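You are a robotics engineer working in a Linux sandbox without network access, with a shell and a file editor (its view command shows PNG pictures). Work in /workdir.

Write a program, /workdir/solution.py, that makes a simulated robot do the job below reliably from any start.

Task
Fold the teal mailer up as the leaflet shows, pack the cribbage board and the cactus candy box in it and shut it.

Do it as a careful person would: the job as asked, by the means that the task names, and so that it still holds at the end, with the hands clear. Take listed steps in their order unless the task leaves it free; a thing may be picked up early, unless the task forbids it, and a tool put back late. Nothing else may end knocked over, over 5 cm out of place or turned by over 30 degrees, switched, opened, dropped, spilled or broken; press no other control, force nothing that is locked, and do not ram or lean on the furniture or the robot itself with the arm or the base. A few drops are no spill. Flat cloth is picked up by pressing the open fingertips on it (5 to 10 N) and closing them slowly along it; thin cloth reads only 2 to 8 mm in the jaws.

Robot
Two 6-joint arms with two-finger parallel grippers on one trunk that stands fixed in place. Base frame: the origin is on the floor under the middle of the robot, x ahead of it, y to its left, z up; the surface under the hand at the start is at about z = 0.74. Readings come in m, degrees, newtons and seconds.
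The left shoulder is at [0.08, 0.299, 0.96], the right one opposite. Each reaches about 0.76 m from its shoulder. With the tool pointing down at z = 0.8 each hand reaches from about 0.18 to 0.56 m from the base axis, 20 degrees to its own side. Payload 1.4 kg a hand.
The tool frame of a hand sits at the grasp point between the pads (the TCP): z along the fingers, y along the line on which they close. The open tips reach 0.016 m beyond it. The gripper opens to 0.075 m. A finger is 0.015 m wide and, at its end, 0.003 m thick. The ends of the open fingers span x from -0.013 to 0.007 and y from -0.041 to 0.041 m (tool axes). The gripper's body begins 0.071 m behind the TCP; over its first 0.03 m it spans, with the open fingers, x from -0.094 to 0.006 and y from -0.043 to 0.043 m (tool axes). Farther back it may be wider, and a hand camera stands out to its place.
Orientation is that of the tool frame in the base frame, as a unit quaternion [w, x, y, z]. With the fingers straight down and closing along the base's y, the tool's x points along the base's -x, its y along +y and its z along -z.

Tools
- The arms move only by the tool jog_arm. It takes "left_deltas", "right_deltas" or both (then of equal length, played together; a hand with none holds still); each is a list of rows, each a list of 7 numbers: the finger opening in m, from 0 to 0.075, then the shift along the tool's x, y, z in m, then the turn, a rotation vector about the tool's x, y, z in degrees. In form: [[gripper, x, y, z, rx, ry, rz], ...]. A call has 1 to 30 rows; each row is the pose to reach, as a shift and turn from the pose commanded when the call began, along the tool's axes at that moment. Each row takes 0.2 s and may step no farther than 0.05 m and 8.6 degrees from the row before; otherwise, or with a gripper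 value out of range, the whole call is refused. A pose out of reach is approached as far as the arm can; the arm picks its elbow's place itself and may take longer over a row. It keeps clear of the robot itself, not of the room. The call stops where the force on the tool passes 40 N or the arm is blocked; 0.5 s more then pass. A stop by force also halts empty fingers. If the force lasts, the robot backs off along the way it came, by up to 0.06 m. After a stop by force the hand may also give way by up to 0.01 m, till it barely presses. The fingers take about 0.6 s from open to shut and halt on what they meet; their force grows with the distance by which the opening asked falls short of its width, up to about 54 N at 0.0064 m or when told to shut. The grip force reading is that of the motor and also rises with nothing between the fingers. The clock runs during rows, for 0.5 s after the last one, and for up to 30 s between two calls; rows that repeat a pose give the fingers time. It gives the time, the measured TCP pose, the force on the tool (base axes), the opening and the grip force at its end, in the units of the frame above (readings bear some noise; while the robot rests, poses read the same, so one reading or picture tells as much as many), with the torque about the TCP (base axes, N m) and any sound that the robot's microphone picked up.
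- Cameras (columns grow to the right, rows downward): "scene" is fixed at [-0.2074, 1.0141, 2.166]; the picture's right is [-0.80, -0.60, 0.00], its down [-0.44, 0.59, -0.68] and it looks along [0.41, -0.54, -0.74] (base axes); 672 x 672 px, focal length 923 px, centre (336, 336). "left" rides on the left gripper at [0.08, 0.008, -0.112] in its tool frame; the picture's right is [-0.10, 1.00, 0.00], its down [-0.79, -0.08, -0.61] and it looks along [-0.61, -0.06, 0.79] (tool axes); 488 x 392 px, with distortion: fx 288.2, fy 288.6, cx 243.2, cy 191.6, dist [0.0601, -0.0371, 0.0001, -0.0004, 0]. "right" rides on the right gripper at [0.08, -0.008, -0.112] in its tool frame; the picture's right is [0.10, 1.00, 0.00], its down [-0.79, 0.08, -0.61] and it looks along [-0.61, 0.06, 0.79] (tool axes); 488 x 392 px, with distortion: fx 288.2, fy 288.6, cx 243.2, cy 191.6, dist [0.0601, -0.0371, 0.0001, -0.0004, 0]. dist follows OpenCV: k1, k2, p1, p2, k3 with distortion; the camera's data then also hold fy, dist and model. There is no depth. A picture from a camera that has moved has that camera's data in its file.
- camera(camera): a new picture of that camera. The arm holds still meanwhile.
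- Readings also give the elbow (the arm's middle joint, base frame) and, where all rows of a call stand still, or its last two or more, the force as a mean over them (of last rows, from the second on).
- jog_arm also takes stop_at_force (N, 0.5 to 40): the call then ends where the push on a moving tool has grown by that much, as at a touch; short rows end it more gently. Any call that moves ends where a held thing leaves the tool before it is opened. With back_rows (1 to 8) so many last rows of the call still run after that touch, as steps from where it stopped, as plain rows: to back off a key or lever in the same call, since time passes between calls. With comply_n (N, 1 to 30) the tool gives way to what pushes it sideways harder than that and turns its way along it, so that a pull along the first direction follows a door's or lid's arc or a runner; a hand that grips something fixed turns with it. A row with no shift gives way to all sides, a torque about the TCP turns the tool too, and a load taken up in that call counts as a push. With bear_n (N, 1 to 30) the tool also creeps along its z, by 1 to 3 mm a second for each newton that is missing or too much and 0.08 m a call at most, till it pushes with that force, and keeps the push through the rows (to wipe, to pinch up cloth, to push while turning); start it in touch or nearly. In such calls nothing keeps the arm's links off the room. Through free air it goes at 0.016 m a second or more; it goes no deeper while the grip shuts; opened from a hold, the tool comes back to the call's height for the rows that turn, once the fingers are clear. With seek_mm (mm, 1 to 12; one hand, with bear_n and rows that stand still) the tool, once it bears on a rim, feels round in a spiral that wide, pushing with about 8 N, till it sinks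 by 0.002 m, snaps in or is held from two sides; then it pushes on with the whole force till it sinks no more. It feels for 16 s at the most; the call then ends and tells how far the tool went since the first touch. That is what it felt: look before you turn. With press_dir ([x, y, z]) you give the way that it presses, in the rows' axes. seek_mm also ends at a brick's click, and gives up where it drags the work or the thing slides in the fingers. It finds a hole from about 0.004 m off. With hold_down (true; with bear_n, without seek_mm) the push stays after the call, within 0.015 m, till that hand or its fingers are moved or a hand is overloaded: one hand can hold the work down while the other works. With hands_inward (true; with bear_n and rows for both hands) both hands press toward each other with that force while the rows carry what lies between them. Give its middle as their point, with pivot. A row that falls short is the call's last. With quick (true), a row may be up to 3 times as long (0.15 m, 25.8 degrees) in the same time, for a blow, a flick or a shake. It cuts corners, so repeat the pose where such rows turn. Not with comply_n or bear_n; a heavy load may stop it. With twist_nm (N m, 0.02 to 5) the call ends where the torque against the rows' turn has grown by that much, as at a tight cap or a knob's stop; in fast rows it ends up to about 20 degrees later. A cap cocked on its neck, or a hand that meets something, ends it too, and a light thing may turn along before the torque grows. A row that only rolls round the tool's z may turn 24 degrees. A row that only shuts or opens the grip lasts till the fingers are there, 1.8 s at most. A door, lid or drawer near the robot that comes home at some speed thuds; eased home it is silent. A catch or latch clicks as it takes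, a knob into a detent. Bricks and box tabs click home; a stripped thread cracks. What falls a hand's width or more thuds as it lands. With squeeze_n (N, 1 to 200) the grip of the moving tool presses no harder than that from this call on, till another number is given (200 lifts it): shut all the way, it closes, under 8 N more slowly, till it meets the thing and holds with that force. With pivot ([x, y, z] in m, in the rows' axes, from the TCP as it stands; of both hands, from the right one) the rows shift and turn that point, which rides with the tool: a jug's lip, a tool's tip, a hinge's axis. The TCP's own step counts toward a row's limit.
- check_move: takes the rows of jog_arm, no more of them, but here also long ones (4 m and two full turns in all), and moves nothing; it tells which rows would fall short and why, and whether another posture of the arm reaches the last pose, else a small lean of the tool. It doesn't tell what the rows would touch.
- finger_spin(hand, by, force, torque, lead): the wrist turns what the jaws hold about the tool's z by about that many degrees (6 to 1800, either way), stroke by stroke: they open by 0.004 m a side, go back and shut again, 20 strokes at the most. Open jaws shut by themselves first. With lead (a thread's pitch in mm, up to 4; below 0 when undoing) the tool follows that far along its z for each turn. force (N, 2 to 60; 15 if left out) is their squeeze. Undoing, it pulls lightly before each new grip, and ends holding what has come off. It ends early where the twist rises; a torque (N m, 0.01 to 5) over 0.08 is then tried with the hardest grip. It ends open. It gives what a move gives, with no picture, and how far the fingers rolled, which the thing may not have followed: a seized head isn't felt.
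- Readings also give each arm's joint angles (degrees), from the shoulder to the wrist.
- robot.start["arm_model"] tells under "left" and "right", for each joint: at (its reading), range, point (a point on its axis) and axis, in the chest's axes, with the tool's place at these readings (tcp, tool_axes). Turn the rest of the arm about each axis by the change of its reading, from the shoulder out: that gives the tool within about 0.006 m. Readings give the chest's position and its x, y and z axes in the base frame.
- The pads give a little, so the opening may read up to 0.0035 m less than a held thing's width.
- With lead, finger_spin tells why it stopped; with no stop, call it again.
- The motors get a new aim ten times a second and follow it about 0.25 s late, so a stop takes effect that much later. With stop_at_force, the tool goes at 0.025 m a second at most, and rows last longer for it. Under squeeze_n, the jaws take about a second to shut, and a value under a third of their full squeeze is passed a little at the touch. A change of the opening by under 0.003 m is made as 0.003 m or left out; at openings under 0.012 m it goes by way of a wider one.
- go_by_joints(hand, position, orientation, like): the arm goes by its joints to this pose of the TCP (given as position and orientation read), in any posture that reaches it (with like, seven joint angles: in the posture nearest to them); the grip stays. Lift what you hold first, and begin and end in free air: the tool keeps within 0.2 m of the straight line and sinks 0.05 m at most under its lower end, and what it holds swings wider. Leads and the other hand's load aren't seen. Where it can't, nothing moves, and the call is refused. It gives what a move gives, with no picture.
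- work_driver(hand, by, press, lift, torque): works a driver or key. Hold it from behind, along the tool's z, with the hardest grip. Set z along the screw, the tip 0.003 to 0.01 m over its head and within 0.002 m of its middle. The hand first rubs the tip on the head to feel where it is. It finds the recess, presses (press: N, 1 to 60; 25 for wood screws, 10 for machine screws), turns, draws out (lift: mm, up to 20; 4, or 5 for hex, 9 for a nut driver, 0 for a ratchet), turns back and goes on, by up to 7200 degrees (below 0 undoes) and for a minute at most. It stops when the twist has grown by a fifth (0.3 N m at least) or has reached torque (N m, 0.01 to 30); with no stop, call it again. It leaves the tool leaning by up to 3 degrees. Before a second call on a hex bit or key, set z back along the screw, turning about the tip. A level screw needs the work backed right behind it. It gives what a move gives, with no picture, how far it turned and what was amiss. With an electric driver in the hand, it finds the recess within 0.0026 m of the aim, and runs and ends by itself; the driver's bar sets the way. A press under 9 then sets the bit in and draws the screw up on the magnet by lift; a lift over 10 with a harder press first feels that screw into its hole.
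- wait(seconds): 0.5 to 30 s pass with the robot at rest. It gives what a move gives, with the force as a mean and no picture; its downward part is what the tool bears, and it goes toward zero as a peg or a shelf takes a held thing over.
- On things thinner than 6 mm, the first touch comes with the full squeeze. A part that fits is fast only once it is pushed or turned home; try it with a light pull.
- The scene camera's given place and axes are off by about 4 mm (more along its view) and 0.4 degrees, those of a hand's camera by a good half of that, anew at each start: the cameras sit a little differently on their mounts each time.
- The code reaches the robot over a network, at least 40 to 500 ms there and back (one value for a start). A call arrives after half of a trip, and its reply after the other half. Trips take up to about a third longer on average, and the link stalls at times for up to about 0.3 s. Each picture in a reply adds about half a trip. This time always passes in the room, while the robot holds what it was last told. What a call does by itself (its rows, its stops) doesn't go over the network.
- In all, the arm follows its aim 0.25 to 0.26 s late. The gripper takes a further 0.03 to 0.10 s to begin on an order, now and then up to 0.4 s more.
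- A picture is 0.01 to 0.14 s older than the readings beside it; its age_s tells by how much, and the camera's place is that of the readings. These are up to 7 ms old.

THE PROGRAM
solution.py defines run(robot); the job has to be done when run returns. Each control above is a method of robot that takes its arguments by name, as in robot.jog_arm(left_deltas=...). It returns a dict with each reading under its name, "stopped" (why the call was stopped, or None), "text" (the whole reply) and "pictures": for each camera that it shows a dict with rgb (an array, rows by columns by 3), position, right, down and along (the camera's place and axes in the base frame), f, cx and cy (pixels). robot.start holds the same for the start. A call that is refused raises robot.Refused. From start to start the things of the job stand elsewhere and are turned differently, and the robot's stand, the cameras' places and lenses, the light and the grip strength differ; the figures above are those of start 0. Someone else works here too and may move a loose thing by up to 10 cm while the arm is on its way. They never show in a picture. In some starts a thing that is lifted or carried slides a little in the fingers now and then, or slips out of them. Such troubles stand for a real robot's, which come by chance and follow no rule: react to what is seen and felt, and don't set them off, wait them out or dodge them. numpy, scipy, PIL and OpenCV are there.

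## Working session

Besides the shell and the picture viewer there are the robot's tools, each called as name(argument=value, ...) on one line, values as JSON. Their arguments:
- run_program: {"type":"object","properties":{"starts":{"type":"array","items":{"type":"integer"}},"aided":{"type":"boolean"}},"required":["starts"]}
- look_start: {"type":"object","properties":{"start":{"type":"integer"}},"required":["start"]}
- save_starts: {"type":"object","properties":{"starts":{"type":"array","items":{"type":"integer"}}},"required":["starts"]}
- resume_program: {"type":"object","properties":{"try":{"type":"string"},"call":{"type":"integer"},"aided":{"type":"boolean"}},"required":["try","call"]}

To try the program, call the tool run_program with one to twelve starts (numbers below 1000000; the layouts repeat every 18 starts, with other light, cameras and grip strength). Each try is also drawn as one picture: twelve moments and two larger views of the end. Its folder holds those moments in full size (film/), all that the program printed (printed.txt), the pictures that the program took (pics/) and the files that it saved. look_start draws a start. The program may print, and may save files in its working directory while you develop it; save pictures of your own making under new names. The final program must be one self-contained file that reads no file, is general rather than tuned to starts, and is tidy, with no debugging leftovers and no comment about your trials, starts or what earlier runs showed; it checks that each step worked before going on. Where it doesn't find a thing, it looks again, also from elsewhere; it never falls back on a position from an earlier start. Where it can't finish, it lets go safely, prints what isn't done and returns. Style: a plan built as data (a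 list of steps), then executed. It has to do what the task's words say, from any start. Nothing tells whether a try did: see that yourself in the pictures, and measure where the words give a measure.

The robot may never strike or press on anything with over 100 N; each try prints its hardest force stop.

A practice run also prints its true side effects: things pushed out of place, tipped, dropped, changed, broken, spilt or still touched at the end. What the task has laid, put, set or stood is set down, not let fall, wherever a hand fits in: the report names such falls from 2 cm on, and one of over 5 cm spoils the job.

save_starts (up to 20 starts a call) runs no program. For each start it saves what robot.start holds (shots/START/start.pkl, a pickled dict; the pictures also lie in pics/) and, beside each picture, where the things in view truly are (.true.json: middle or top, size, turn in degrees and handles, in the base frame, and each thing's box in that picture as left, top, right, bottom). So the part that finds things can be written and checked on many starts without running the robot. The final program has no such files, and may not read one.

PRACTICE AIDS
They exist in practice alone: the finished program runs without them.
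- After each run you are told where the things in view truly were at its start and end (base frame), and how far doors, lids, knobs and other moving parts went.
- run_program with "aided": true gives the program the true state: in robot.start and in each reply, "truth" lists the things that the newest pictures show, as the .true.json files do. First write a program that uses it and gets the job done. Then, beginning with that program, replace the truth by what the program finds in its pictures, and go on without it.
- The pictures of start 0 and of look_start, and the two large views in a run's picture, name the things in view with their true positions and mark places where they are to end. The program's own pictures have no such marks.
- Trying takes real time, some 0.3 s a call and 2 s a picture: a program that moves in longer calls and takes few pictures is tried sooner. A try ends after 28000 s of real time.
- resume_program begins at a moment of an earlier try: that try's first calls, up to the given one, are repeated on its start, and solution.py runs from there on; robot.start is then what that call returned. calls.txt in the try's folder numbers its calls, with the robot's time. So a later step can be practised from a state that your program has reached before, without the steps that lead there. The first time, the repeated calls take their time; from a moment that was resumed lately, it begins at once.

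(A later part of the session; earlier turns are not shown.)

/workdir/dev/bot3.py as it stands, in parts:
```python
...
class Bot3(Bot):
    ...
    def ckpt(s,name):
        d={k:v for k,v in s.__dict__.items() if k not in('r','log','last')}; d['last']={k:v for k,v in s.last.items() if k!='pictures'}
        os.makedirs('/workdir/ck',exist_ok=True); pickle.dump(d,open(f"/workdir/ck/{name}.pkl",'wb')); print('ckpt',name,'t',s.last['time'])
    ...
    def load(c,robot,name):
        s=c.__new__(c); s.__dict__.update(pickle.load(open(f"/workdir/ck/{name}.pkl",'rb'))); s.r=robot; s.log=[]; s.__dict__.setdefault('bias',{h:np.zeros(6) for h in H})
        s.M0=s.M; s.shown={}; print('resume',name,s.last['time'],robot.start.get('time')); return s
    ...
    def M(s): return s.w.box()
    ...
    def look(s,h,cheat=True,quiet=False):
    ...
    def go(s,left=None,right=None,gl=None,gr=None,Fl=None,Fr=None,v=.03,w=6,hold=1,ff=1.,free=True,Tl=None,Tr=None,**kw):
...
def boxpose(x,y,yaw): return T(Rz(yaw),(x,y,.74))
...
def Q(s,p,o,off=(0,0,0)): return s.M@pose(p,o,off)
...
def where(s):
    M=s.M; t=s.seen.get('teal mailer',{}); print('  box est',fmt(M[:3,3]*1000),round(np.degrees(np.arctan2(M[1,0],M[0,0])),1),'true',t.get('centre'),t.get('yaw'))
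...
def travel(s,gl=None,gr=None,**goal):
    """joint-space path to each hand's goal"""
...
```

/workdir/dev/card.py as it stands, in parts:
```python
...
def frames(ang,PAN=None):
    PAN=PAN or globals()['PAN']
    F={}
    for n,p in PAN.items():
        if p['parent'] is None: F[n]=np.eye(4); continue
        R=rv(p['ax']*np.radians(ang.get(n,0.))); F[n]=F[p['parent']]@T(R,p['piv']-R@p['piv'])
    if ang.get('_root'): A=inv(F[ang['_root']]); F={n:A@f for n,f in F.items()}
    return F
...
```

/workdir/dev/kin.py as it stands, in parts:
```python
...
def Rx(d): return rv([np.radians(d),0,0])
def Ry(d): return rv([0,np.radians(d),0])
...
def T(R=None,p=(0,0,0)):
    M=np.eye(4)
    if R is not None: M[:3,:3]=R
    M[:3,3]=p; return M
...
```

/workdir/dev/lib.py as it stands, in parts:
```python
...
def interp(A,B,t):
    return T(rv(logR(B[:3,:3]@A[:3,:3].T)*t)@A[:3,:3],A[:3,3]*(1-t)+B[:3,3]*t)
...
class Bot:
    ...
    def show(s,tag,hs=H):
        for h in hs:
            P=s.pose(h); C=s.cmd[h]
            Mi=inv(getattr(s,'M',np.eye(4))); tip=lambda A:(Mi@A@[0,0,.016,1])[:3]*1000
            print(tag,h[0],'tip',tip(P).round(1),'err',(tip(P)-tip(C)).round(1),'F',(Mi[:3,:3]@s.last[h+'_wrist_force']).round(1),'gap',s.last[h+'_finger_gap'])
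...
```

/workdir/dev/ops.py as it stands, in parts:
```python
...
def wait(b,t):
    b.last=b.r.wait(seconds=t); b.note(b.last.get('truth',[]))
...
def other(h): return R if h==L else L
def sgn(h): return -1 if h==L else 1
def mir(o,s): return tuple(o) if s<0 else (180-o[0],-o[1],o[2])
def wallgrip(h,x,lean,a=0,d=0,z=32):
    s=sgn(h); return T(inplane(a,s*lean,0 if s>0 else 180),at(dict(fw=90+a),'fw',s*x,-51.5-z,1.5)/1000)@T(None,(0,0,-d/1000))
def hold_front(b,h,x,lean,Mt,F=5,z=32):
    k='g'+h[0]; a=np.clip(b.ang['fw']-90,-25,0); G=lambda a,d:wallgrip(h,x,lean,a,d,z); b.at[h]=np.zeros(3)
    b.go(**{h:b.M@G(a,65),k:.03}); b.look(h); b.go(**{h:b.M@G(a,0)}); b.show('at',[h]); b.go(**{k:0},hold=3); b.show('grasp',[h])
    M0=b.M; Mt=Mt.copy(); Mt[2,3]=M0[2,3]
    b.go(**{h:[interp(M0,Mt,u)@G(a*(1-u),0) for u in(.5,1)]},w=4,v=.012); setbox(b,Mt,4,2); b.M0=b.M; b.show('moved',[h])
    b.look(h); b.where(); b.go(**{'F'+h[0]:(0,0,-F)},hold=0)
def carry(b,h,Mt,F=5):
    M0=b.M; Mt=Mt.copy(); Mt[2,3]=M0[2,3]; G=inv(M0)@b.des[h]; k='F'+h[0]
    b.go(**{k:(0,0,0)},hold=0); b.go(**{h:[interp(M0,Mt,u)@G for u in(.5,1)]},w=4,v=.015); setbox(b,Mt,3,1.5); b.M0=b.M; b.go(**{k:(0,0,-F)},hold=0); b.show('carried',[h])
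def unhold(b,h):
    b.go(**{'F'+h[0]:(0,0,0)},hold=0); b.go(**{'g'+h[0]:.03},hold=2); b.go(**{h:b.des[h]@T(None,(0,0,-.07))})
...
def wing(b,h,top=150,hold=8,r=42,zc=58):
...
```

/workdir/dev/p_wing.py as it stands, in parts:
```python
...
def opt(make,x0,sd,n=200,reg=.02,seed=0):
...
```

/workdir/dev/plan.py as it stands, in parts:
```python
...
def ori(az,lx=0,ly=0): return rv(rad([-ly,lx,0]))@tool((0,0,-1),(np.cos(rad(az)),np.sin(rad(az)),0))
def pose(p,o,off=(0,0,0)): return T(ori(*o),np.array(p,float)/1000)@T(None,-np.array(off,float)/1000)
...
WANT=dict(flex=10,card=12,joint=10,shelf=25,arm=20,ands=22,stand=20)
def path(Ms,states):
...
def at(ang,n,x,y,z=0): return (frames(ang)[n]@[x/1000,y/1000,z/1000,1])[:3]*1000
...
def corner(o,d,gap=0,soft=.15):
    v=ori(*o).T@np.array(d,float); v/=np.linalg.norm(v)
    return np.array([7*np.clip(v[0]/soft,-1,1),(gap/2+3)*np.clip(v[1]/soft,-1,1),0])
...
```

resume_program(try="078_start11", call=307, aided=true)

```text
start 11: the program ran to its end; ended at 582 s after 21 calls; force stops 0; side effects: prize box front is still touched; picture: runs/081_start11/film.png
truly, at the start (base frame, m): teal mailer middle [0.408, 0.015, 0.741], turned -99.0 degrees; cribbage board middle [0.529, 0.264, 0.748], turned 51.0 degrees; teal mailer inside top [0.412, 0.014, 0.743], turned -99.0 degrees; cactus candy box middle [0.23, -0.163, 0.749], turned 91.0 degrees; teal mailer right front ear middle [0.31, -0.079, 0.741], turned to -0.0 degrees (shut 90.0, open 0.0); teal mailer right outer wall middle [0.389, -0.104, 0.741], turned to -0.0 degrees (shut 90.0, open 0.0); teal mailer right wall top middle [0.383, -0.138, 0.741], turned to -0.0 degrees (shut 90.0, open 0.0); teal mailer right inner wall middle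 [0.378, -0.172, 0.741], turned to -0.0 degrees (shut 90.0, open 0.0); teal mailer front wall middle [0.326, 0.028, 0.741], turned to 0.0 degrees (shut 90.0, open 0.0); teal mailer right back ear middle [0.471, -0.104, 0.741], turned to 0.0 degrees (shut 90.0, open 0.0); teal mailer back wall middle [0.49, 0.001, 0.741], turned to -0.0 degrees (shut 90.0, open 0.0); teal mailer left front ear middle [0.344, 0.134, 0.741], turned to -0.0 degrees (shut 90.0, open 0.0); teal mailer right lid wing middle [0.554, -0.11, 0.741], turned to 0.0 degrees (shut 90.0, open 0.0); teal mailer left outer wall middle [0.427, 0.133, 0.741], turned to -0.0 degrees (shut 90.0, open 0.0); teal mailer lid middle [0.57, -0.011, 0.741], turned to -0.0 degrees (shut 90.0, open 0.0); teal mailer left back ear middle [0.505, 0.108, 0.741], turned to 0.0 degrees (shut 90.0, open 0.0)
truly, at the end (base frame, m): teal mailer middle [0.33, 0.074, 0.741], turned -115.0 degrees; cribbage board middle [0.332, 0.071, 0.751], turned -114.0 degrees; cactus candy box middle [0.335, 0.076, 0.769], turned 67.0 degrees; teal mailer front wall middle [0.282, 0.097, 0.773], turned to 89.0 degrees (shut 90.0, open 0.0); teal mailer right wall top middle [0.293, -0.003, 0.805], turned to 86.6 degrees (shut 90.0, open 0.0); teal mailer right inner wall middle [0.295, 0.001, 0.774], turned to 92.8 degrees (shut 90.0, open 0.0); teal mailer right outer wall middle [0.292, -0.006, 0.773], turned to 89.6 degrees (shut 90.0, open 0.0); teal mailer right back ear middle [0.32, -0.015, 0.772], turned to 89.4 degrees (shut 90.0, open 0.0); teal mailer left lid wing middle [0.39, 0.13, 0.855], turned to 91.3 degrees (shut 90.0, open 0.0); teal mailer back wall middle [0.377, 0.052, 0.773], turned to 89.2 degrees (shut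 90.0, open 0.0); teal mailer left wall top middle [0.366, 0.152, 0.805], turned to 86.3 degrees (shut 90.0, open 0.0); teal mailer lid middle [0.379, 0.051, 0.854], turned to -1.2 degrees (shut 90.0, open 0.0); teal mailer right lid wing middle [0.336, -0.039, 0.854], turned to -1.2 degrees (shut 90.0, open 0.0); teal mailer left inner wall middle [0.364, 0.148, 0.774], turned to 93.0 degrees (shut 90.0, open 0.0); teal mailer left outer wall middle [0.367, 0.155, 0.773], turned to 89.6 degrees (shut 90.0, open 0.0); teal mailer left back ear middle [0.392, 0.139, 0.772], turned to 89.4 degrees (shut 90.0, open 0.0)
truly, parts that move: teal mailer right front ear turns from 90 (shut) to 0 (open) degrees: -0 at the start, -0 to 89.5 on the way, 89.4 at the end; teal mailer right outer wall turns from 90 (shut) to 0 (open) degrees: -0 at the start, -0 to 89.6 on the way, 89.6 at the end; teal mailer right wall top turns from 90 (shut) to 0 (open) degrees: -0 at the start, -0 to 86.7 on the way, 86.6 at the end; teal mailer right inner wall turns from 90 (shut) to 0 (open) degrees: -0 at the start, -0 to 92.8 on the way, 92.8 at the end; teal mailer front wall turns from 90 (shut) to 0 (open) degrees: 0 at the start, 0 to 90.3 on the way, 89 at the end; teal mailer right back ear turns from 90 (shut) to 0 (open) degrees: 0 at the start, 0 to 89.5 on the way, 89.4 at the end; teal mailer back wall turns from 90 (shut) to 0 (open) degrees: -0 at the start, -0 to 91.2 on the way, 89.2 at the end; teal mailer left front ear turns from 90 (shut) to 0 (open) degrees: -0 at the start, -0 to 89.5 on the way, 89.4 at the end
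resume r 544.6 544.6
  look33 r 80/184 chi17 [-1.8 1.7 -0.3] 
at |r[38.2 -46.6 43.4] e[-1.8 4.9 1.9] F[1 0 -0] g30.5/0 bw=90 fw=90 lbe=89 lfe=89 liw=93 low=90 lwt=86 riw=93 row=90 rwt=87
grasp |r[37.2 -46.4 44.2] e[-2.8 5.1 2.7] F[1 -0 1] g2.5/53 |M[2 6 1] -1 t0 
moved |r[40.4 -46.7 44.2] e[0.4 4.9 2.8] F[1 1 3] g2.5/53 |M[5 8 2] -1 t1 
  look34 r 47/104 chi5 [-3.9 -4.5 -1.2] 
  box est [327.5 73.4 740.0] -114.7 true [0.33, 0.071, 0.742] -115.0
  look35 l 93/165 chi14 [-3.8 -5.8 0.2] 
behind |l[-113.1 78.0 124.5] e[1.2 3.8 -0.5] F[-1 1 0] |M[3 7 2] -1 t0 rbe=89 rfe=89
llw20 |l[-118.6 36.4 120.2] e[-1.1 3.1 0.5] F[-2 3 0] |M[3 7 2] -1 t1 bw=91 l=8 llw=14
llw50 |l[-104.3 4.7 107.3] e[3.0 -4.5 -1.2] F[-1 1 0] |M[3 6 3] -1 t1 l=6 llw=64
llw80 |l[-83.7 -4.7 107.6] e[5.0 -6.9 -1.1] F[-1 1 -0] |M[3 6 2] -1 t0 l=1 llw=88
llw110 |l[-61.4 -2.2 114.1] e[4.6 -2.3 1.0] F[-2 1 -0] |M[3 6 1] -1 t0 llw=114
llw140 |l[-44.4 22.3 122.9] e[2.8 2.5 5.1] F[-1 -1 -0] |M[3 6 1] -1 t0 l=-4 llw=144
llw150 |l[-42.3 30.7 124.1] e[0.3 4.4 6.4] F[-0 0 1] |M[3 6 1] -1 t0 llw=154
held |l[-41.8 30.4 123.9] e[0.8 4.1 6.3] F[-2 -0 0] |M[3 7 1] -1 t0 
free |l[-140.5 -17.7 158.1] e[-1.3 -1.2 -0.1] F[-0 0 1] |M[3 7 1] -1 t0 bw=89 l=-1 llw=91
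ckpt s t 582.3
```

```bash
cd /workdir/dev; cat /tmp/a; cat > p_close.py <<'E'
from p_wing import *
import plan
plan.WANT['joint']=16; plan.WANT['card']=10
def close(h):
    s=ops.sgn(h); g=ops.other(h)
    def make(x):
        st=[]
        for u,l,tf,F in((0,0,0,.5),(.5,40,10,.7),(1,86,20,1.5),(1.5,82,65,3),(2,53,102,4),(2,62,115,4)):
            ang=dict(base,l=l,tf=tf,llw=90,rlw=90); nz=frames(ang)['tf'][:3,2]
            o=ops.mir([np.interp(u,(0,1,2),x[i:9:3]) for i in range(3)],s); hs={h:(pose(at(ang,'tf',s*x[12],214+38),o,corner(o,nz)),0,F*nz)}
            if u>=1: o=ops.mir(x[9:12],-s); hs[g]=(pose((s*x[12],53,35),o,corner(o,(0,-1,0))),0,(0,-2,0))
            st.append((ang,hs))
        return st
    return make
if __name__=='__main__':
    h=sys.argv[1]; s=ops.sgn(h)
    for p,x0 in(((340,0,-90),[180,-35,10,180,-30,0,180,-25,-15,180,-25,18,20]),((340,-s*60,-90+s*25),[240,-35,5,220,-30,0,200,-25,-15,180,-25,18,20]),((340,s*40,-90-s*25),[240,-35,5,220,-30,0,200,-25,-15,180,-25,18,20])):
        print(h,end=' '); opt(close(h),list(p)+x0,[15,40,15]+[25,10,10]*4+[8],220)
E
export OMP_NUM_THREADS=1; time (python3 p_close.py left > /tmp/a & python3 p_close.py right > /tmp/b; wait); cat /tmp/a /tmp/b
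```

```text
right f [339, -77, -62, 295, -25, -6, 332, -27, -21, 329, -26, -28] 26.38 rcard=12(f-0/rlw@1) rjoint=14(J4@0) rstand=21(@0) lcard=-0(f-1/fw@0) larm=17(tf@2) hands=24(hL-aR@5)
right f [357, -94, -60, 200, -22, -4, 236, -35, -31, 209, -35, -30] 26.37 rcard=11(f+0/rlw@3) rjoint=14(J4@0) lcard=-0(f-1/fw@0) larm=18(tf@2) hands=25(hL-aR@5)
right f [340, -94, -62, 242, -34, -15, 275, -55, -20, 250, -47, -32] 26.35 rcard=10(f+2/tf@5) lcard=-0(f-1/fw@0) larm=17(tf@2)
left [329, 3, -91, 239, -39, 14, 174, -26, 3, 174, -18, -19, 182, -26, 24, 23] 0.01 lcard=10(f-0/tf@0) ljoint=15(J4@0) rcard=14(f+1/bw@2) rjoint=19(J4@2)
left [347, 62, -106, 231, -12, -7, 213, -25, 2, 184, -12, -23, 167, -27, 30, 24] 0.0 lcard=10(f+0/tf@0) ljoint=16(J4@0)
left [328, 13, -80, 236, -22, 7, 169, -32, 5, 175, -22, -20, 169, -35, 25, 18] 0.03 lcard=10(f-0/tf@0) ljoint=19(J4@0) rcard=11(f+0/bw@2) rjoint=15(J4@2)
right [335, -8, -90, 214, -20, 2, 173, -33, -4, 172, -17, -19, 163, -29, 27, 26] 0.01 rcard=9(f+0/tf@0) rjoint=15(J4@0) lcard=11(f-0/bw@2) ljoint=18(J4@2)
right [330, -35, -85, 264, -39, 11, 217, -38, 9, 180, -21, -19, 190, -32, 25, 18] 0.03 rcard=10(f+0/tf@0) rjoint=13(J4@0)
right [341, 50, -98, 250, -33, 13, 202, -37, 9, 183, -26, -21, 210, -27, 18, 25] 0.0 rcard=12(f+0/tf@0) rjoint=21(J4@0) lcard=10(f-1/bw@2) ljoint=18(J4@2) hands=26(aa@4)
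real	1m3.466s
user	2m0.803s
sys	0m4.876s
```

```bash
cd /workdir; cat >> dev/ops.py <<'E'
def flap_pt(h,l,tf,o,r=37,x=20,out=0):
    ang=dict(bw=90,l=l,tf=tf); nz=frames(ang)['tf'][:3,2]; o=mir(o,sgn(h))
    return pose(at(ang,'tf',sgn(h)*x,214+r,-out),o,corner(o,nz)),nz
def close_lid(b,h):
    s=sgn(h); g=other(h); k=h[0]; O=lambda u:[np.interp(u,(0,1,2),c) for c in zip((235,-30,6),(180,-28,3),(176,-20,-20))]
    def run(keys,**kw):
        P=[flap_pt(h,l,tf,O(u)) for u,l,tf,F in keys]
        b.go(**{h:[b.M@p for p,n in P],'F'+k:[n*key[3] for (p,n),key in zip(P,keys)]},**kw); b.show('lid%d/%d'%keys[-1][1:3],H)
    b.at[h]=np.zeros(3); b.at[g]=np.zeros(3); G=b.M@flap_pt(h,-8,0,O(0))[0]
    b.travel(**{h:G@T(None,(0,0,-.06)),'g'+k:0}); b.go(**{h:G}); b.show('behind',[h])
    run([(.1,10,2,.3),(.3,25,6,.5),(.5,42,10,.7)],v=.02); run([(.7,60,12,.8),(.9,78,15,1)],v=.02); run([(1,86,22,1.5)],v=.01); b.cam(h)
    o=mir((175,-28,27),-s); B=lambda y,z:b.Q((s*20,y,z),o,corner(o,(0,-1,0)))
    b.travel(**{g:B(95,110),'g'+g[0]:0}); b.look(g); b.go(**{g:B(62,35)}); b.go(**{g:B(52,35)},v=.005,free=False); b.show('stop',[g])
    run([(1.2,85,42,2),(1.4,83,58,2.7),(1.5,80,72,3)],v=.008); b.cam(h)
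    b.go(**{'F'+g[0]:(0,-2.5,0)},hold=0)
    run([(1.7,70,85,3.3),(1.9,60,95,3.6)],v=.008); run([(2,50,105,4)],v=.008); b.cam(h); run([(2,50,118,4)],v=.006); b.cam(h); run([(2,64,114,4)],v=.006); b.cam(h); b.cam('scene')
def press_lid(b,h,F=12):
    s=sgn(h); g=other(h); k=h[0]; o=mir((180,-20,-5),s); c=corner(o,(0,0,-1))
    b.go(**{h:T(None,b.M[:3,:3]@[0,-.02,.012])@b.des[h],'F'+k:(0,0,0),'F'+g[0]:(0,0,0)},v=.01); b.show('let go'); b.cam(h)
    b.go(**{h:[b.Q((s*15,-70,135),o,c),b.Q((s*10,-22,135),o,c)]}); b.heard=''
    b.go(**{h:[b.Q((s*10,-26,105),o,c),b.Q((s*10,-33,80),o,c)],'F'+k:(0,0,-2)},v=.008); b.show('half',[h])
    b.go(**{h:b.Q((s*10,-35,66),o,c),'F'+k:(0,0,-4)},v=.005); b.show('down',[h]); b.go(**{'F'+k:(0,0,-F)},hold=3); b.show('pressed',[h]); wait(b,3)
    b.go(**{h:b.Q((s*60,-45,150),o,c),'F'+k:(0,0,0),g:b.des[g]@T(None,(0,0,-.1))}); b.show('off'); wait(b,3); b.show('end',[]); print(b.heard)
E
tail -1 runs/081*/calls.txt
cat > solution.py <<'E'
import sys; sys.path.insert(0,'/workdir/dev')
from ops import *
@guarded
def run(robot):
    b=Bot3.load(robot,'s'); Q=b.Q
    b.go(left=T(None,(-.02,.08,0))@b.des[L]); carry(b,R,boxpose(.34,0,-90)); unhold(b,R); b.go(right=T(None,(-.02,-.1,0))@b.des[R]); b.look(R); b.where()
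    b.travel(left=b.M@wallgrip(L,40,35,0,65,40)); hold_front(b,L,40,35,boxpose(.335,-.085,-64),z=40); wing(b,R)
    b.go(right=T(None,(-.02,-.08,0))@b.des[R]); carry(b,L,boxpose(.335,.03,-95)); unhold(b,L); b.go(left=T(None,(-.02,.07,0))@b.des[L]); b.look(L); b.where(); b.ckpt('t')
    close_lid(b,L); b.ckpt('u'); press_lid(b,L)
E
```

```text
328 582.3 s jog_arm
```

resume_program(try="081_start11", call=328, aided=true)

```text
start 11: the program ran to its end; ended at 644 s after 39 calls; force stops 0; side effects: none; picture: runs/082_start11/film.png
truly, at the start (base frame, m): teal mailer middle [0.408, 0.015, 0.741], turned -99.0 degrees; cribbage board middle [0.529, 0.264, 0.748], turned 51.0 degrees; teal mailer inside top [0.412, 0.014, 0.743], turned -99.0 degrees; cactus candy box middle [0.23, -0.163, 0.749], turned 91.0 degrees; teal mailer right front ear middle [0.31, -0.079, 0.741], turned to -0.0 degrees (shut 90.0, open 0.0); teal mailer right outer wall middle [0.389, -0.104, 0.741], turned to -0.0 degrees (shut 90.0, open 0.0); teal mailer right wall top middle [0.383, -0.138, 0.741], turned to -0.0 degrees (shut 90.0, open 0.0); teal mailer right inner wall middle [0.378, -0.172, 0.741], turned to -0.0 degrees (shut 90.0, open 0.0); teal mailer front wall middle [0.326, 0.028, 0.741], turned to 0.0 degrees (shut 90.0, open 0.0); teal mailer right back ear middle [0.471, -0.104, 0.741], turned to 0.0 degrees (shut 90.0, open 0.0); teal mailer back wall middle [0.49, 0.001, 0.741], turned to -0.0 degrees (shut 90.0, open 0.0); teal mailer left front ear middle [0.344, 0.134, 0.741], turned to -0.0 degrees (shut 90.0, open 0.0); teal mailer right lid wing middle [0.554, -0.11, 0.741], turned to 0.0 degrees (shut 90.0, open 0.0);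 teal mailer left outer wall middle [0.427, 0.133, 0.741], turned to -0.0 degrees (shut 90.0, open 0.0); teal mailer lid middle [0.57, -0.011, 0.741], turned to -0.0 degrees (shut 90.0, open 0.0); teal mailer left back ear middle [0.505, 0.108, 0.741], turned to 0.0 degrees (shut 90.0, open 0.0)
truly, at the end (base frame, m): teal mailer middle [0.334, 0.033, 0.741], turned -95.0 degrees; cactus candy box middle [0.34, 0.038, 0.769], turned 86.0 degrees; teal mailer left wall top middle [0.342, 0.118, 0.805], turned to 86.4 degrees (shut 90.0, open 0.0); teal mailer left front ear middle [0.313, 0.12, 0.772], turned to 89.4 degrees (shut 90.0, open 0.0); teal mailer left outer wall middle [0.342, 0.121, 0.773], turned to 89.6 degrees (shut 90.0, open 0.0); teal mailer left inner wall middle [0.342, 0.114, 0.774], turned to 93.0 degrees (shut 90.0, open 0.0); teal mailer left lid wing middle [0.372, 0.106, 0.855], turned to 91.2 degrees (shut 90.0, open 0.0); teal mailer front wall middle [0.283, 0.038, 0.773], turned to 89.9 degrees (shut 90.0, open 0.0); teal mailer lid middle [0.388, 0.028, 0.854], turned to -0.9 degrees (shut 90.0, open 0.0); teal mailer back wall middle [0.386, 0.028, 0.773], turned to 89.3 degrees (shut 90.0, open 0.0); teal mailer tuck flap middle [0.39, 0.028, 0.932], turned to 0.2 degrees (shut 90.0, open 0.0); teal mailer right lid wing middle [0.358, -0.046, 0.855], turned to 90.1 degrees (shut 90.0, open 0.0); teal mailer right wall top middle [0.326, -0.052, 0.805], turned to 86.4 degrees (shut 90.0, open 0.0); teal mailer right inner wall middle [0.327, -0.048, 0.774], turned to 92.9 degrees (shut 90.0, open 0.0); mailer leaflet middle [0.589, -0.425, 0.873], turned -90.0 degrees; teal mailer right outer wall middle [0.326, -0.055, 0.773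], turned to 89.6 degrees (shut 90.0, open 0.0)
truly, parts that move: teal mailer right front ear turns from 90 (shut) to 0 (open) degrees: -0 at the start, -0 to 89.4 on the way, 89.4 at the end; teal mailer right outer wall turns from 90 (shut) to 0 (open) degrees: -0 at the start, -0 to 89.6 on the way, 89.6 at the end; teal mailer right wall top turns from 90 (shut) to 0 (open) degrees: -0 at the start, -0 to 86.7 on the way, 86.4 at the end; teal mailer right inner wall turns from 90 (shut) to 0 (open) degrees: -0 at the start, -0 to 92.9 on the way, 92.9 at the end; teal mailer front wall turns from 90 (shut) to 0 (open) degrees: 0 at the start, 0 to 91.2 on the way, 89.9 at the end; teal mailer right back ear turns from 90 (shut) to 0 (open) degrees: 0 at the start, 0 to 89.5 on the way, 89.4 at the end; teal mailer back wall turns from 90 (shut) to 0 (open) degrees: -0 at the start, -0 to 91.2 on the way, 89.3 at the end; teal mailer left front ear turns from 90 (shut) to 0 (open) degrees: -0 at the start, -0 to 89.5 on the way, 89.4 at the end
resume s 582.3 582.3
carried |r[32.9 -59.2 42.1] e[-3.9 -2.9 1.8] F[-4 -1 9] g2.5/53 |M[-11 -12 3] 2 t1 bw=89 fw=91 lbe=89 liw=93 llw=91 low=90 lwt=86 row=90 rwt=86
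  look36 r 114/216 chi14 [-2.7 1.7 1.3] 
  box est [331.8 0.6 740.0] -87.1 true [0.329, 0.001, 0.741] -86.0
  look37 l 78/192 chi7 [-0.3 4.8 0.6] 
at |l[-41.2 -52.4 39.7] e[-1.2 -0.9 -1.8] F[-1 -1 -0] g30.0/0 |M[-1 -11 1] 4 t0 rbe=89 rfe=89 riw=93
grasp |l[-41.2 -52.2 39.8] e[-1.2 -0.7 -1.7] F[-0 -1 -0] g2.5/53 |M[-1 -11 2] 4 t0 
moved |l[-39.9 -52.2 41.2] e[0.1 -0.7 -0.3] F[-0 1 -0] g2.5/53 
  look38 l 58/110 chi4 [-2.3 1.0 -1.9] 
  box est [335.1 -86.8 740.0] -63.5 true [0.335, -0.085, 0.741] -63.0
   warn rjoint=0(J4)
  look39 r 127/196 chi1 [0.4 0.4 -0.0] 
behind |r[114.9 76.3 123.3] e[0.6 2.1 -1.7] F[1 2 1] lfe=89
rlw20 |r[116.3 39.0 124.5] e[-1.2 5.7 4.8] F[1 3 0] bw=91 rlw=14
rlw50 |r[105.3 9.0 111.0] e[-2.0 -0.2 2.5] F[1 2 1] rlw=58
rlw80 |r[83.1 2.0 111.9] e[-5.6 -0.2 3.2] F[2 1 -0] l=3 rlw=87
rlw110 |r[64.2 3.1 117.0] e[-1.7 3.0 3.9] F[2 0 0] l=-0 rlw=110
rlw140 |r[46.6 26.3 124.4] e[-0.6 6.5 6.6] F[2 -0 -1] l=-4 rlw=142
rlw150 |r[42.9 33.2 124.1] e[0.3 6.9 6.5] F[1 -0 1] rlw=152
held |r[42.2 32.7 124.2] e[-0.4 6.4 6.5] F[1 -1 0] 
free |r[139.7 -16.5 161.5] e[0.4 0.0 3.3] F[-1 -1 1] bw=89 l=-1 rlw=90
   warn larm=10(tf)
carried |l[-44.4 -54.2 37.7] e[-2.5 -2.8 -1.5] F[1 -1 1] g2.5/53 
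  look40 l 107/239 chi4 [2.7 1.4 1.5] 
  box est [333.9 32.3 740.0] -95.2 true [0.334, 0.033, 0.741] -95.0
ckpt t t 644.2
   no IK left 0.134 [ 21.  49.  29.  88.  60. -20.]
ABORT
```

```bash
cd /workdir; python3 - <<'E'
s=open('dev/ops.py').read()
s=s.replace("def flap_pt(h,l,tf,o,r=37,x=20,out=0)","def flap_pt(h,l,tf,o,r=37,x=28,out=0)").replace("zip((235,-30,6),(180,-28,3)","zip((235,-42,2),(180,-28,3)").replace("b.Q((s*20,y,z),o,corner(o,(0,-1,0)))","b.Q((s*28,y,z),o,corner(o,(0,-1,0)))")
s=s.replace("G=b.M@flap_pt(h,-8,0,O(0))[0]\n    b.travel(**{h:G@T(None,(0,0,-.06)),'g'+k:0}); b.go(**{h:G});","G=flap_pt(h,-6,0,O(0))[0]\n    b.travel(**{h:b.M@T(None,(s*.11,-.01,-.01))@G,'g'+k:0}); b.go(**{h:[b.M@T(None,(s*.07,0,0))@G,b.M@G]});")
open('dev/ops.py','w').write(s)
E
tail -1 runs/082*/calls.txt
cat > solution.py <<'E'
import sys; sys.path.insert(0,'/workdir/dev')
from ops import *
@guarded
def run(robot):
    b=Bot3.load(robot,'t'); Q=b.Q
    close_lid(b,L); b.ckpt('u'); press_lid(b,L)
E
```

```text
367 644.4 s camera
```

resume_program(try="082_start11", call=367, aided=true)

```text
start 11: the program ran to its end; ended at 656 s after 6 calls; force stops 0; side effects: prize box lid is still touched; prize box left side is still touched; prize box flap is still touched; picture: runs/083_start11/film.png
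truly, at the start (base frame, m): teal mailer middle [0.408, 0.015, 0.741], turned -99.0 degrees; cribbage board middle [0.529, 0.264, 0.748], turned 51.0 degrees; teal mailer inside top [0.412, 0.014, 0.743], turned -99.0 degrees; cactus candy box middle [0.23, -0.163, 0.749], turned 91.0 degrees; teal mailer right front ear middle [0.31, -0.079, 0.741], turned to -0.0 degrees (shut 90.0, open 0.0); teal mailer right outer wall middle [0.389, -0.104, 0.741], turned to -0.0 degrees (shut 90.0, open 0.0); teal mailer right wall top middle [0.383, -0.138, 0.741], turned to -0.0 degrees (shut 90.0, open 0.0); teal mailer right inner wall middle [0.378, -0.172, 0.741], turned to -0.0 degrees (shut 90.0, open 0.0); teal mailer front wall middle [0.326, 0.028, 0.741], turned to 0.0 degrees (shut 90.0, open 0.0); teal mailer right back ear middle [0.471, -0.104, 0.741], turned to 0.0 degrees (shut 90.0, open 0.0); teal mailer back wall middle [0.49, 0.001, 0.741], turned to -0.0 degrees (shut 90.0, open 0.0); teal mailer left front ear middle [0.344, 0.134, 0.741], turned to -0.0 degrees (shut 90.0, open 0.0); teal mailer right lid wing middle [0.554, -0.11, 0.741], turned to 0.0 degrees (shut 90.0, open 0.0); teal mailer left outer wall middle [0.427, 0.133, 0.741], turned to -0.0 degrees (shut 90.0, open 0.0); teal mailer lid middle [0.57, -0.011, 0.741], turned to -0.0 degrees (shut 90.0, open 0.0); teal mailer left back ear middle [0.505, 0.108, 0.741], turned to 0.0 degrees (shut 90.0, open 0.0)
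truly, at the end (base frame, m): teal mailer middle [0.233, 0.013, 0.741], turned -76.0 degrees; cactus candy box middle [0.241, 0.022, 0.769], turned 104.0 degrees; teal mailer lid middle [0.262, 0.02, 0.85], turned to 22.5 degrees (shut 90.0, open 0.0); teal mailer left lid wing middle [0.223, 0.089, 0.841], turned to 91.0 degrees (shut 90.0, open 0.0); teal mailer back wall middle [0.282, 0.025, 0.773], turned to 91.2 degrees (shut 90.0, open 0.0); teal mailer left wall top middle [0.212, 0.096, 0.805], turned to 86.4 degrees (shut 90.0, open 0.0); teal mailer left inner wall middle [0.213, 0.092, 0.774], turned to 93.0 degrees (shut 90.0, open 0.0); teal mailer left outer wall middle [0.212, 0.099, 0.773], turned to 89.6 degrees (shut 90.0, open 0.0); teal mailer left front ear middle [0.184, 0.089, 0.772], turned to 89.5 degrees (shut 90.0, open 0.0); teal mailer tuck flap middle [0.231, 0.012, 0.921], turned to 2.2 degrees (shut 90.0, open 0.0); teal mailer front wall middle [0.183, 0.0, 0.773], turned to 89.9 degrees (shut 90.0, open 0.0); teal mailer right lid wing middle [0.261, -0.06, 0.841], turned to 89.8 degrees (shut 90.0, open 0.0); teal mailer right wall top middle [0.254, -0.07, 0.805], turned to 86.2 degrees (shut 90.0, open 0.0); teal mailer right outer wall middle [0.255, -0.073, 0.773], turned to 89.6 degrees (shut 90.0, open 0.0); mailer leaflet middle [0.589, -0.425, 0.873], turned -90.0 degrees
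truly, parts that move: teal mailer right front ear turns from 90 (shut) to 0 (open) degrees: -0 at the start, -0 to -0 on the way, -0 at the end; teal mailer right outer wall turns from 90 (shut) to 0 (open) degrees: -0 at the start, -0 to 89.6 on the way, 89.6 at the end; teal mailer right wall top turns from 90 (shut) to 0 (open) degrees: -0 at the start, -0 to 86.6 on the way, 86.2 at the end; teal mailer right inner wall turns from 90 (shut) to 0 (open) degrees: -0 at the start, -0 to 93.2 on the way, 93.2 at the end; teal mailer front wall turns from 90 (shut) to 0 (open) degrees: 0 at the start, 0 to 91.2 on the way, 89.9 at the end; teal mailer right back ear turns from 90 (shut) to 0 (open) degrees: 0 at the start, 0 to 89.5 on the way, 89.5 at the end; teal mailer back wall turns from 90 (shut) to 0 (open) degrees: -0 at the start, -0 to 91.2 on the way, 91.2 at the end; teal mailer left front ear turns from 90 (shut) to 0 (open) degrees: -0 at the start, -0 to 89.5 on the way, 89.5 at the end
resume t 644.2 644.4
behind |l[-24.2 77.6 200.4] e[2.6 2.9 -0.5] F[-1 -0 -0] bw=89 fw=90 lbe=89 liw=93 llw=91 low=90 lwt=86 rbe=89 riw=93 rlw=90 row=90 rwt=86
lid42/10 |l[-22.9 -34.2 166.7] e[1.0 3.1 1.7] F[0 2 1] |r[329.0 59.9 158.2] e[2.1 2.2 -0.1] F[-0 0 -1] |M[6 -64 1] 21 t0 bw=91 l=8
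lid78/15 |l[-17.8 -65.2 93.9] e[3.9 19.7 5.4] F[-1 2 2] |r[329.1 60.0 158.2] e[2.2 2.3 -0.1] F[-1 -0 1] |M[23 -93 1] 24 t0 l=19
lid86/22 |l[-17.2 -61.9 71.8] e[4.6 24.3 6.8] F[-1 2 3] |r[329.1 60.0 158.2] e[2.2 2.3 -0.1] F[1 -1 1] |M[28 -99 1] 19 t0 l=22 tf=2
   no IK right 0.027 [ 34.  79.   8.  88.  50. -58.]
ABORT
```

```bash
cd /workdir/dev; cat > p_flap.py <<'E'
from p_wing import *
import plan
plan.WANT['joint']=16; plan.WANT['card']=10; plan.WANT['shelf']=35
def flapB(h,flip,top):
    s=ops.sgn(h)
    def make(x):
        st=[]
        for l,tf,d in((0,0,60),(0,0,0),(15,top/2,0),(18,top,0)):
            ang=dict(base,l=l,tf=tf,llw=90,rlw=90); G=T(Rx(l+tf)@Ry(s*x[0])@ori((180 if s<0 else 0)+flip),at(ang,'tf',s*np.clip(x[1],0,45),214+33,1.5)/1000)@T(None,(0,0,-d/1000))
            st.append((ang,{h:(G,3,(0,0,-3*(d==0)))}))
        return st
    return make
if __name__=='__main__':
    h=sys.argv[1]; s=ops.sgn(h)
    for top in(70,100):
      for flip in(0,180):
        for p in((370,0,-90),(380,-s*90,-90+s*20)):
          print(h,top,flip,end=' '); opt(flapB(h,flip,top),list(p)+[35,30],[20,50,20,15,8],170)
E
export OMP_NUM_THREADS=1; time (python3 p_flap.py left > /tmp/a & python3 p_flap.py right > /tmp/b; wait); cat /tmp/a /tmp/b
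```

```text
left 70 0 [366, -44, -56, 23, 50] 13.9 lcard=-0(f-1/tf@2) ljoint=2(J5@3) lshelf=0(@3)
left 70 0 [398, 21, -49, 21, 52] 13.21 lcard=-0(f-0/tf@3) ljoint=1(J5@3) lshelf=21(@3)
left 70 180 [442, -56, -95, 55, 53] 17.95 lcard=-0(f+0/tf@3) ljoint=1(J4@3)
left 70 180 [411, -95, -105, 56, 51] 17.24 lcard=-0(f+0/tf@3) ljoint=6(J4@3)
left 100 0 [375, -1, -90, 31, 41] 38.39 lcard=-0(f-1/tf@2) ljoint=-271(J5@3) lshelf=-33(@3) larm=23(table@3)
left 100 0 [364, 139, -107, 38, 58] 43.47 lcard=-0(f-1/tf@3) ljoint=-168(J2@3) lshelf=12(@3) larm=-62(table@3)
left 100 180 [438, -134, -106, 73, 64] 23.22 lcard=-0(f+0/tf@2) ljoint=-2(J4@3) lstand=21(@1)
left 100 180 [374, -201, -113, 65, 50] 69.65 lcard=-0(f+0/tf@2) ljoint=-380(J3@1) lstand=-10(@1) larm=-115(table@1)
right 70 0 [382, 35, -121, 17, 46] 14.03 rcard=-0(f+0/tf@2) rjoint=2(J5@3) rshelf=2(@3)
right 70 0 [376, 195, -76, 56, 52] 15.31 rcard=-0(f-1/tf@2) rjoint=4(J4@3) rshelf=32(@3)
right 70 180 [402, 29, -76, 58, 53] 17.99 rcard=-0(f-1/tf@2) rjoint=0(J4@3) rstand=19(@1)
right 70 180 [369, 68, -71, 60, 45] 17.93 rcard=-0(f-0/tf@3) rjoint=2(J4@3)
right 100 0 [364, -1, -90, 33, 30] 38.51 rcard=-0(f+1/tf@2) rjoint=-257(J5@3) rshelf=-27(@3)
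right 100 0 [275, -223, -77, 17, 67] 29.51 rcard=-0(f+0/tf@2) rjoint=-24(J2@3) rshelf=0(@3) rarm=-53(table@3)
right 100 180 [373, -230, -96, 17, 56] 34.39 rcard=-0(f-1/tf@2) rjoint=-189(J6@3) rshelf=0(@3) rarm=-2(table@3)
right 100 180 [336, -123, -76, 22, 60] 38.91 rcard=-0(f-1/tf@2) rjoint=-209(J4@3) rshelf=-42(@3) rarm=11(table@3)
real	1m10.255s
user	2m13.863s
sys	0m3.698s
```

```bash
cd /workdir/dev; python3 - <<'E'
s=open('p_flap.py').read()
s=s.replace("((0,0,60),(0,0,0),(15,top/2,0),(18,top,0))","((0,0,45),(0,0,0),(top/2,10,0),(top,14,0))").replace("for top in(70,100)","for top in(50,58)").replace("((370,0,-90),(380,-s*90,-90+s*20))","((370,0,-90),(380,s*40,-90-s*20))").replace("for flip in(0,180)","for flip in(0,)").replace("st.append((ang,{h:(G,3,(0,0,-3*(d==0)))}))","st.append((dict(ang,tf=tf if d else tf),{h:(G,11,(0,0,-2*(d==0)))}))")
open('p_flap.py','w').write(s)
E
export OMP_NUM_THREADS=1; time (python3 p_flap.py left > /tmp/a & python3 p_flap.py right > /tmp/b; wait); cat /tmp/a /tmp/b
```

```text
left 50 0 [382, -2, -82, 23, 45] 0.2 lcard=10(f+1/tf@2) ljoint=16(J4@0) lshelf=33(@3)
left 50 0 [387, -34, -68, 19, 46] 0.18 lcard=10(f+1/tf@3) ljoint=16(J4@0) lshelf=36(@3)
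left 58 0 [371, 0, -82, 21, 45] 1.18 lcard=9(f-1/tf@2) ljoint=16(J4@0) lshelf=0(@3)
left 58 0 [431, -12, -48, 17, 45] 0.17 lcard=10(f-1/tf@2) ljoint=16(J4@0) lshelf=33(@3)
right 50 0 [380, -3, -101, 21, 45] 0.19 rcard=9(f+1/tf@2) rjoint=16(J4@0) rshelf=32(@3)
right 50 0 [385, 31, -113, 18, 45] 0.17 rcard=10(f+1/tf@2) rjoint=16(J4@0) rshelf=35(@3)
right 58 0 [370, -11, -102, 19, 45] 1.18 rcard=10(f+1/tf@2) rjoint=16(J4@0) rshelf=0(@3)
right 58 0 [379, 33, -110, 19, 45] 1.18 rcard=10(f+1/tf@2) rjoint=17(J4@0) rshelf=0(@3)
real	0m23.585s
user	0m44.650s
sys	0m1.576s
```

```bash
cd /workdir; ls; ls dev; wc -l dev/*.py; cat solution.py
```

```text
ck
dev
pics
runs
shots
solution.py
start0
__pycache__
bot2.py
bot3.py
card.py
crop.py
dry.py
est.py
hand.py
kin.py
lib.py
mont.py
ops.py
p_close.py
p_ear.py
p_flap.py
p_wing.py
p_wing2.py
plan.py
t1.py
tips.py
top.py
vis0.py
   78 dev/bot2.py
  161 dev/bot3.py
  102 dev/card.py
    8 dev/crop.py
   42 dev/dry.py
  151 dev/est.py
   23 dev/hand.py
   57 dev/kin.py
   79 dev/lib.py
   20 dev/mont.py
  256 dev/ops.py
   18 dev/p_close.py
   19 dev/p_ear.py
   18 dev/p_flap.py
   40 dev/p_wing.py
   20 dev/p_wing2.py
  117 dev/plan.py
    7 dev/t1.py
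   24 dev/tips.py
   14 dev/top.py
   17 dev/vis0.py
 1271 total
import sys; sys.path.insert(0,'/workdir/dev')
from ops import *
@guarded
def run(robot):
    b=Bot3.load(robot,'t'); Q=b.Q
    close_lid(b,L); b.ckpt('u'); press_lid(b,L)
```

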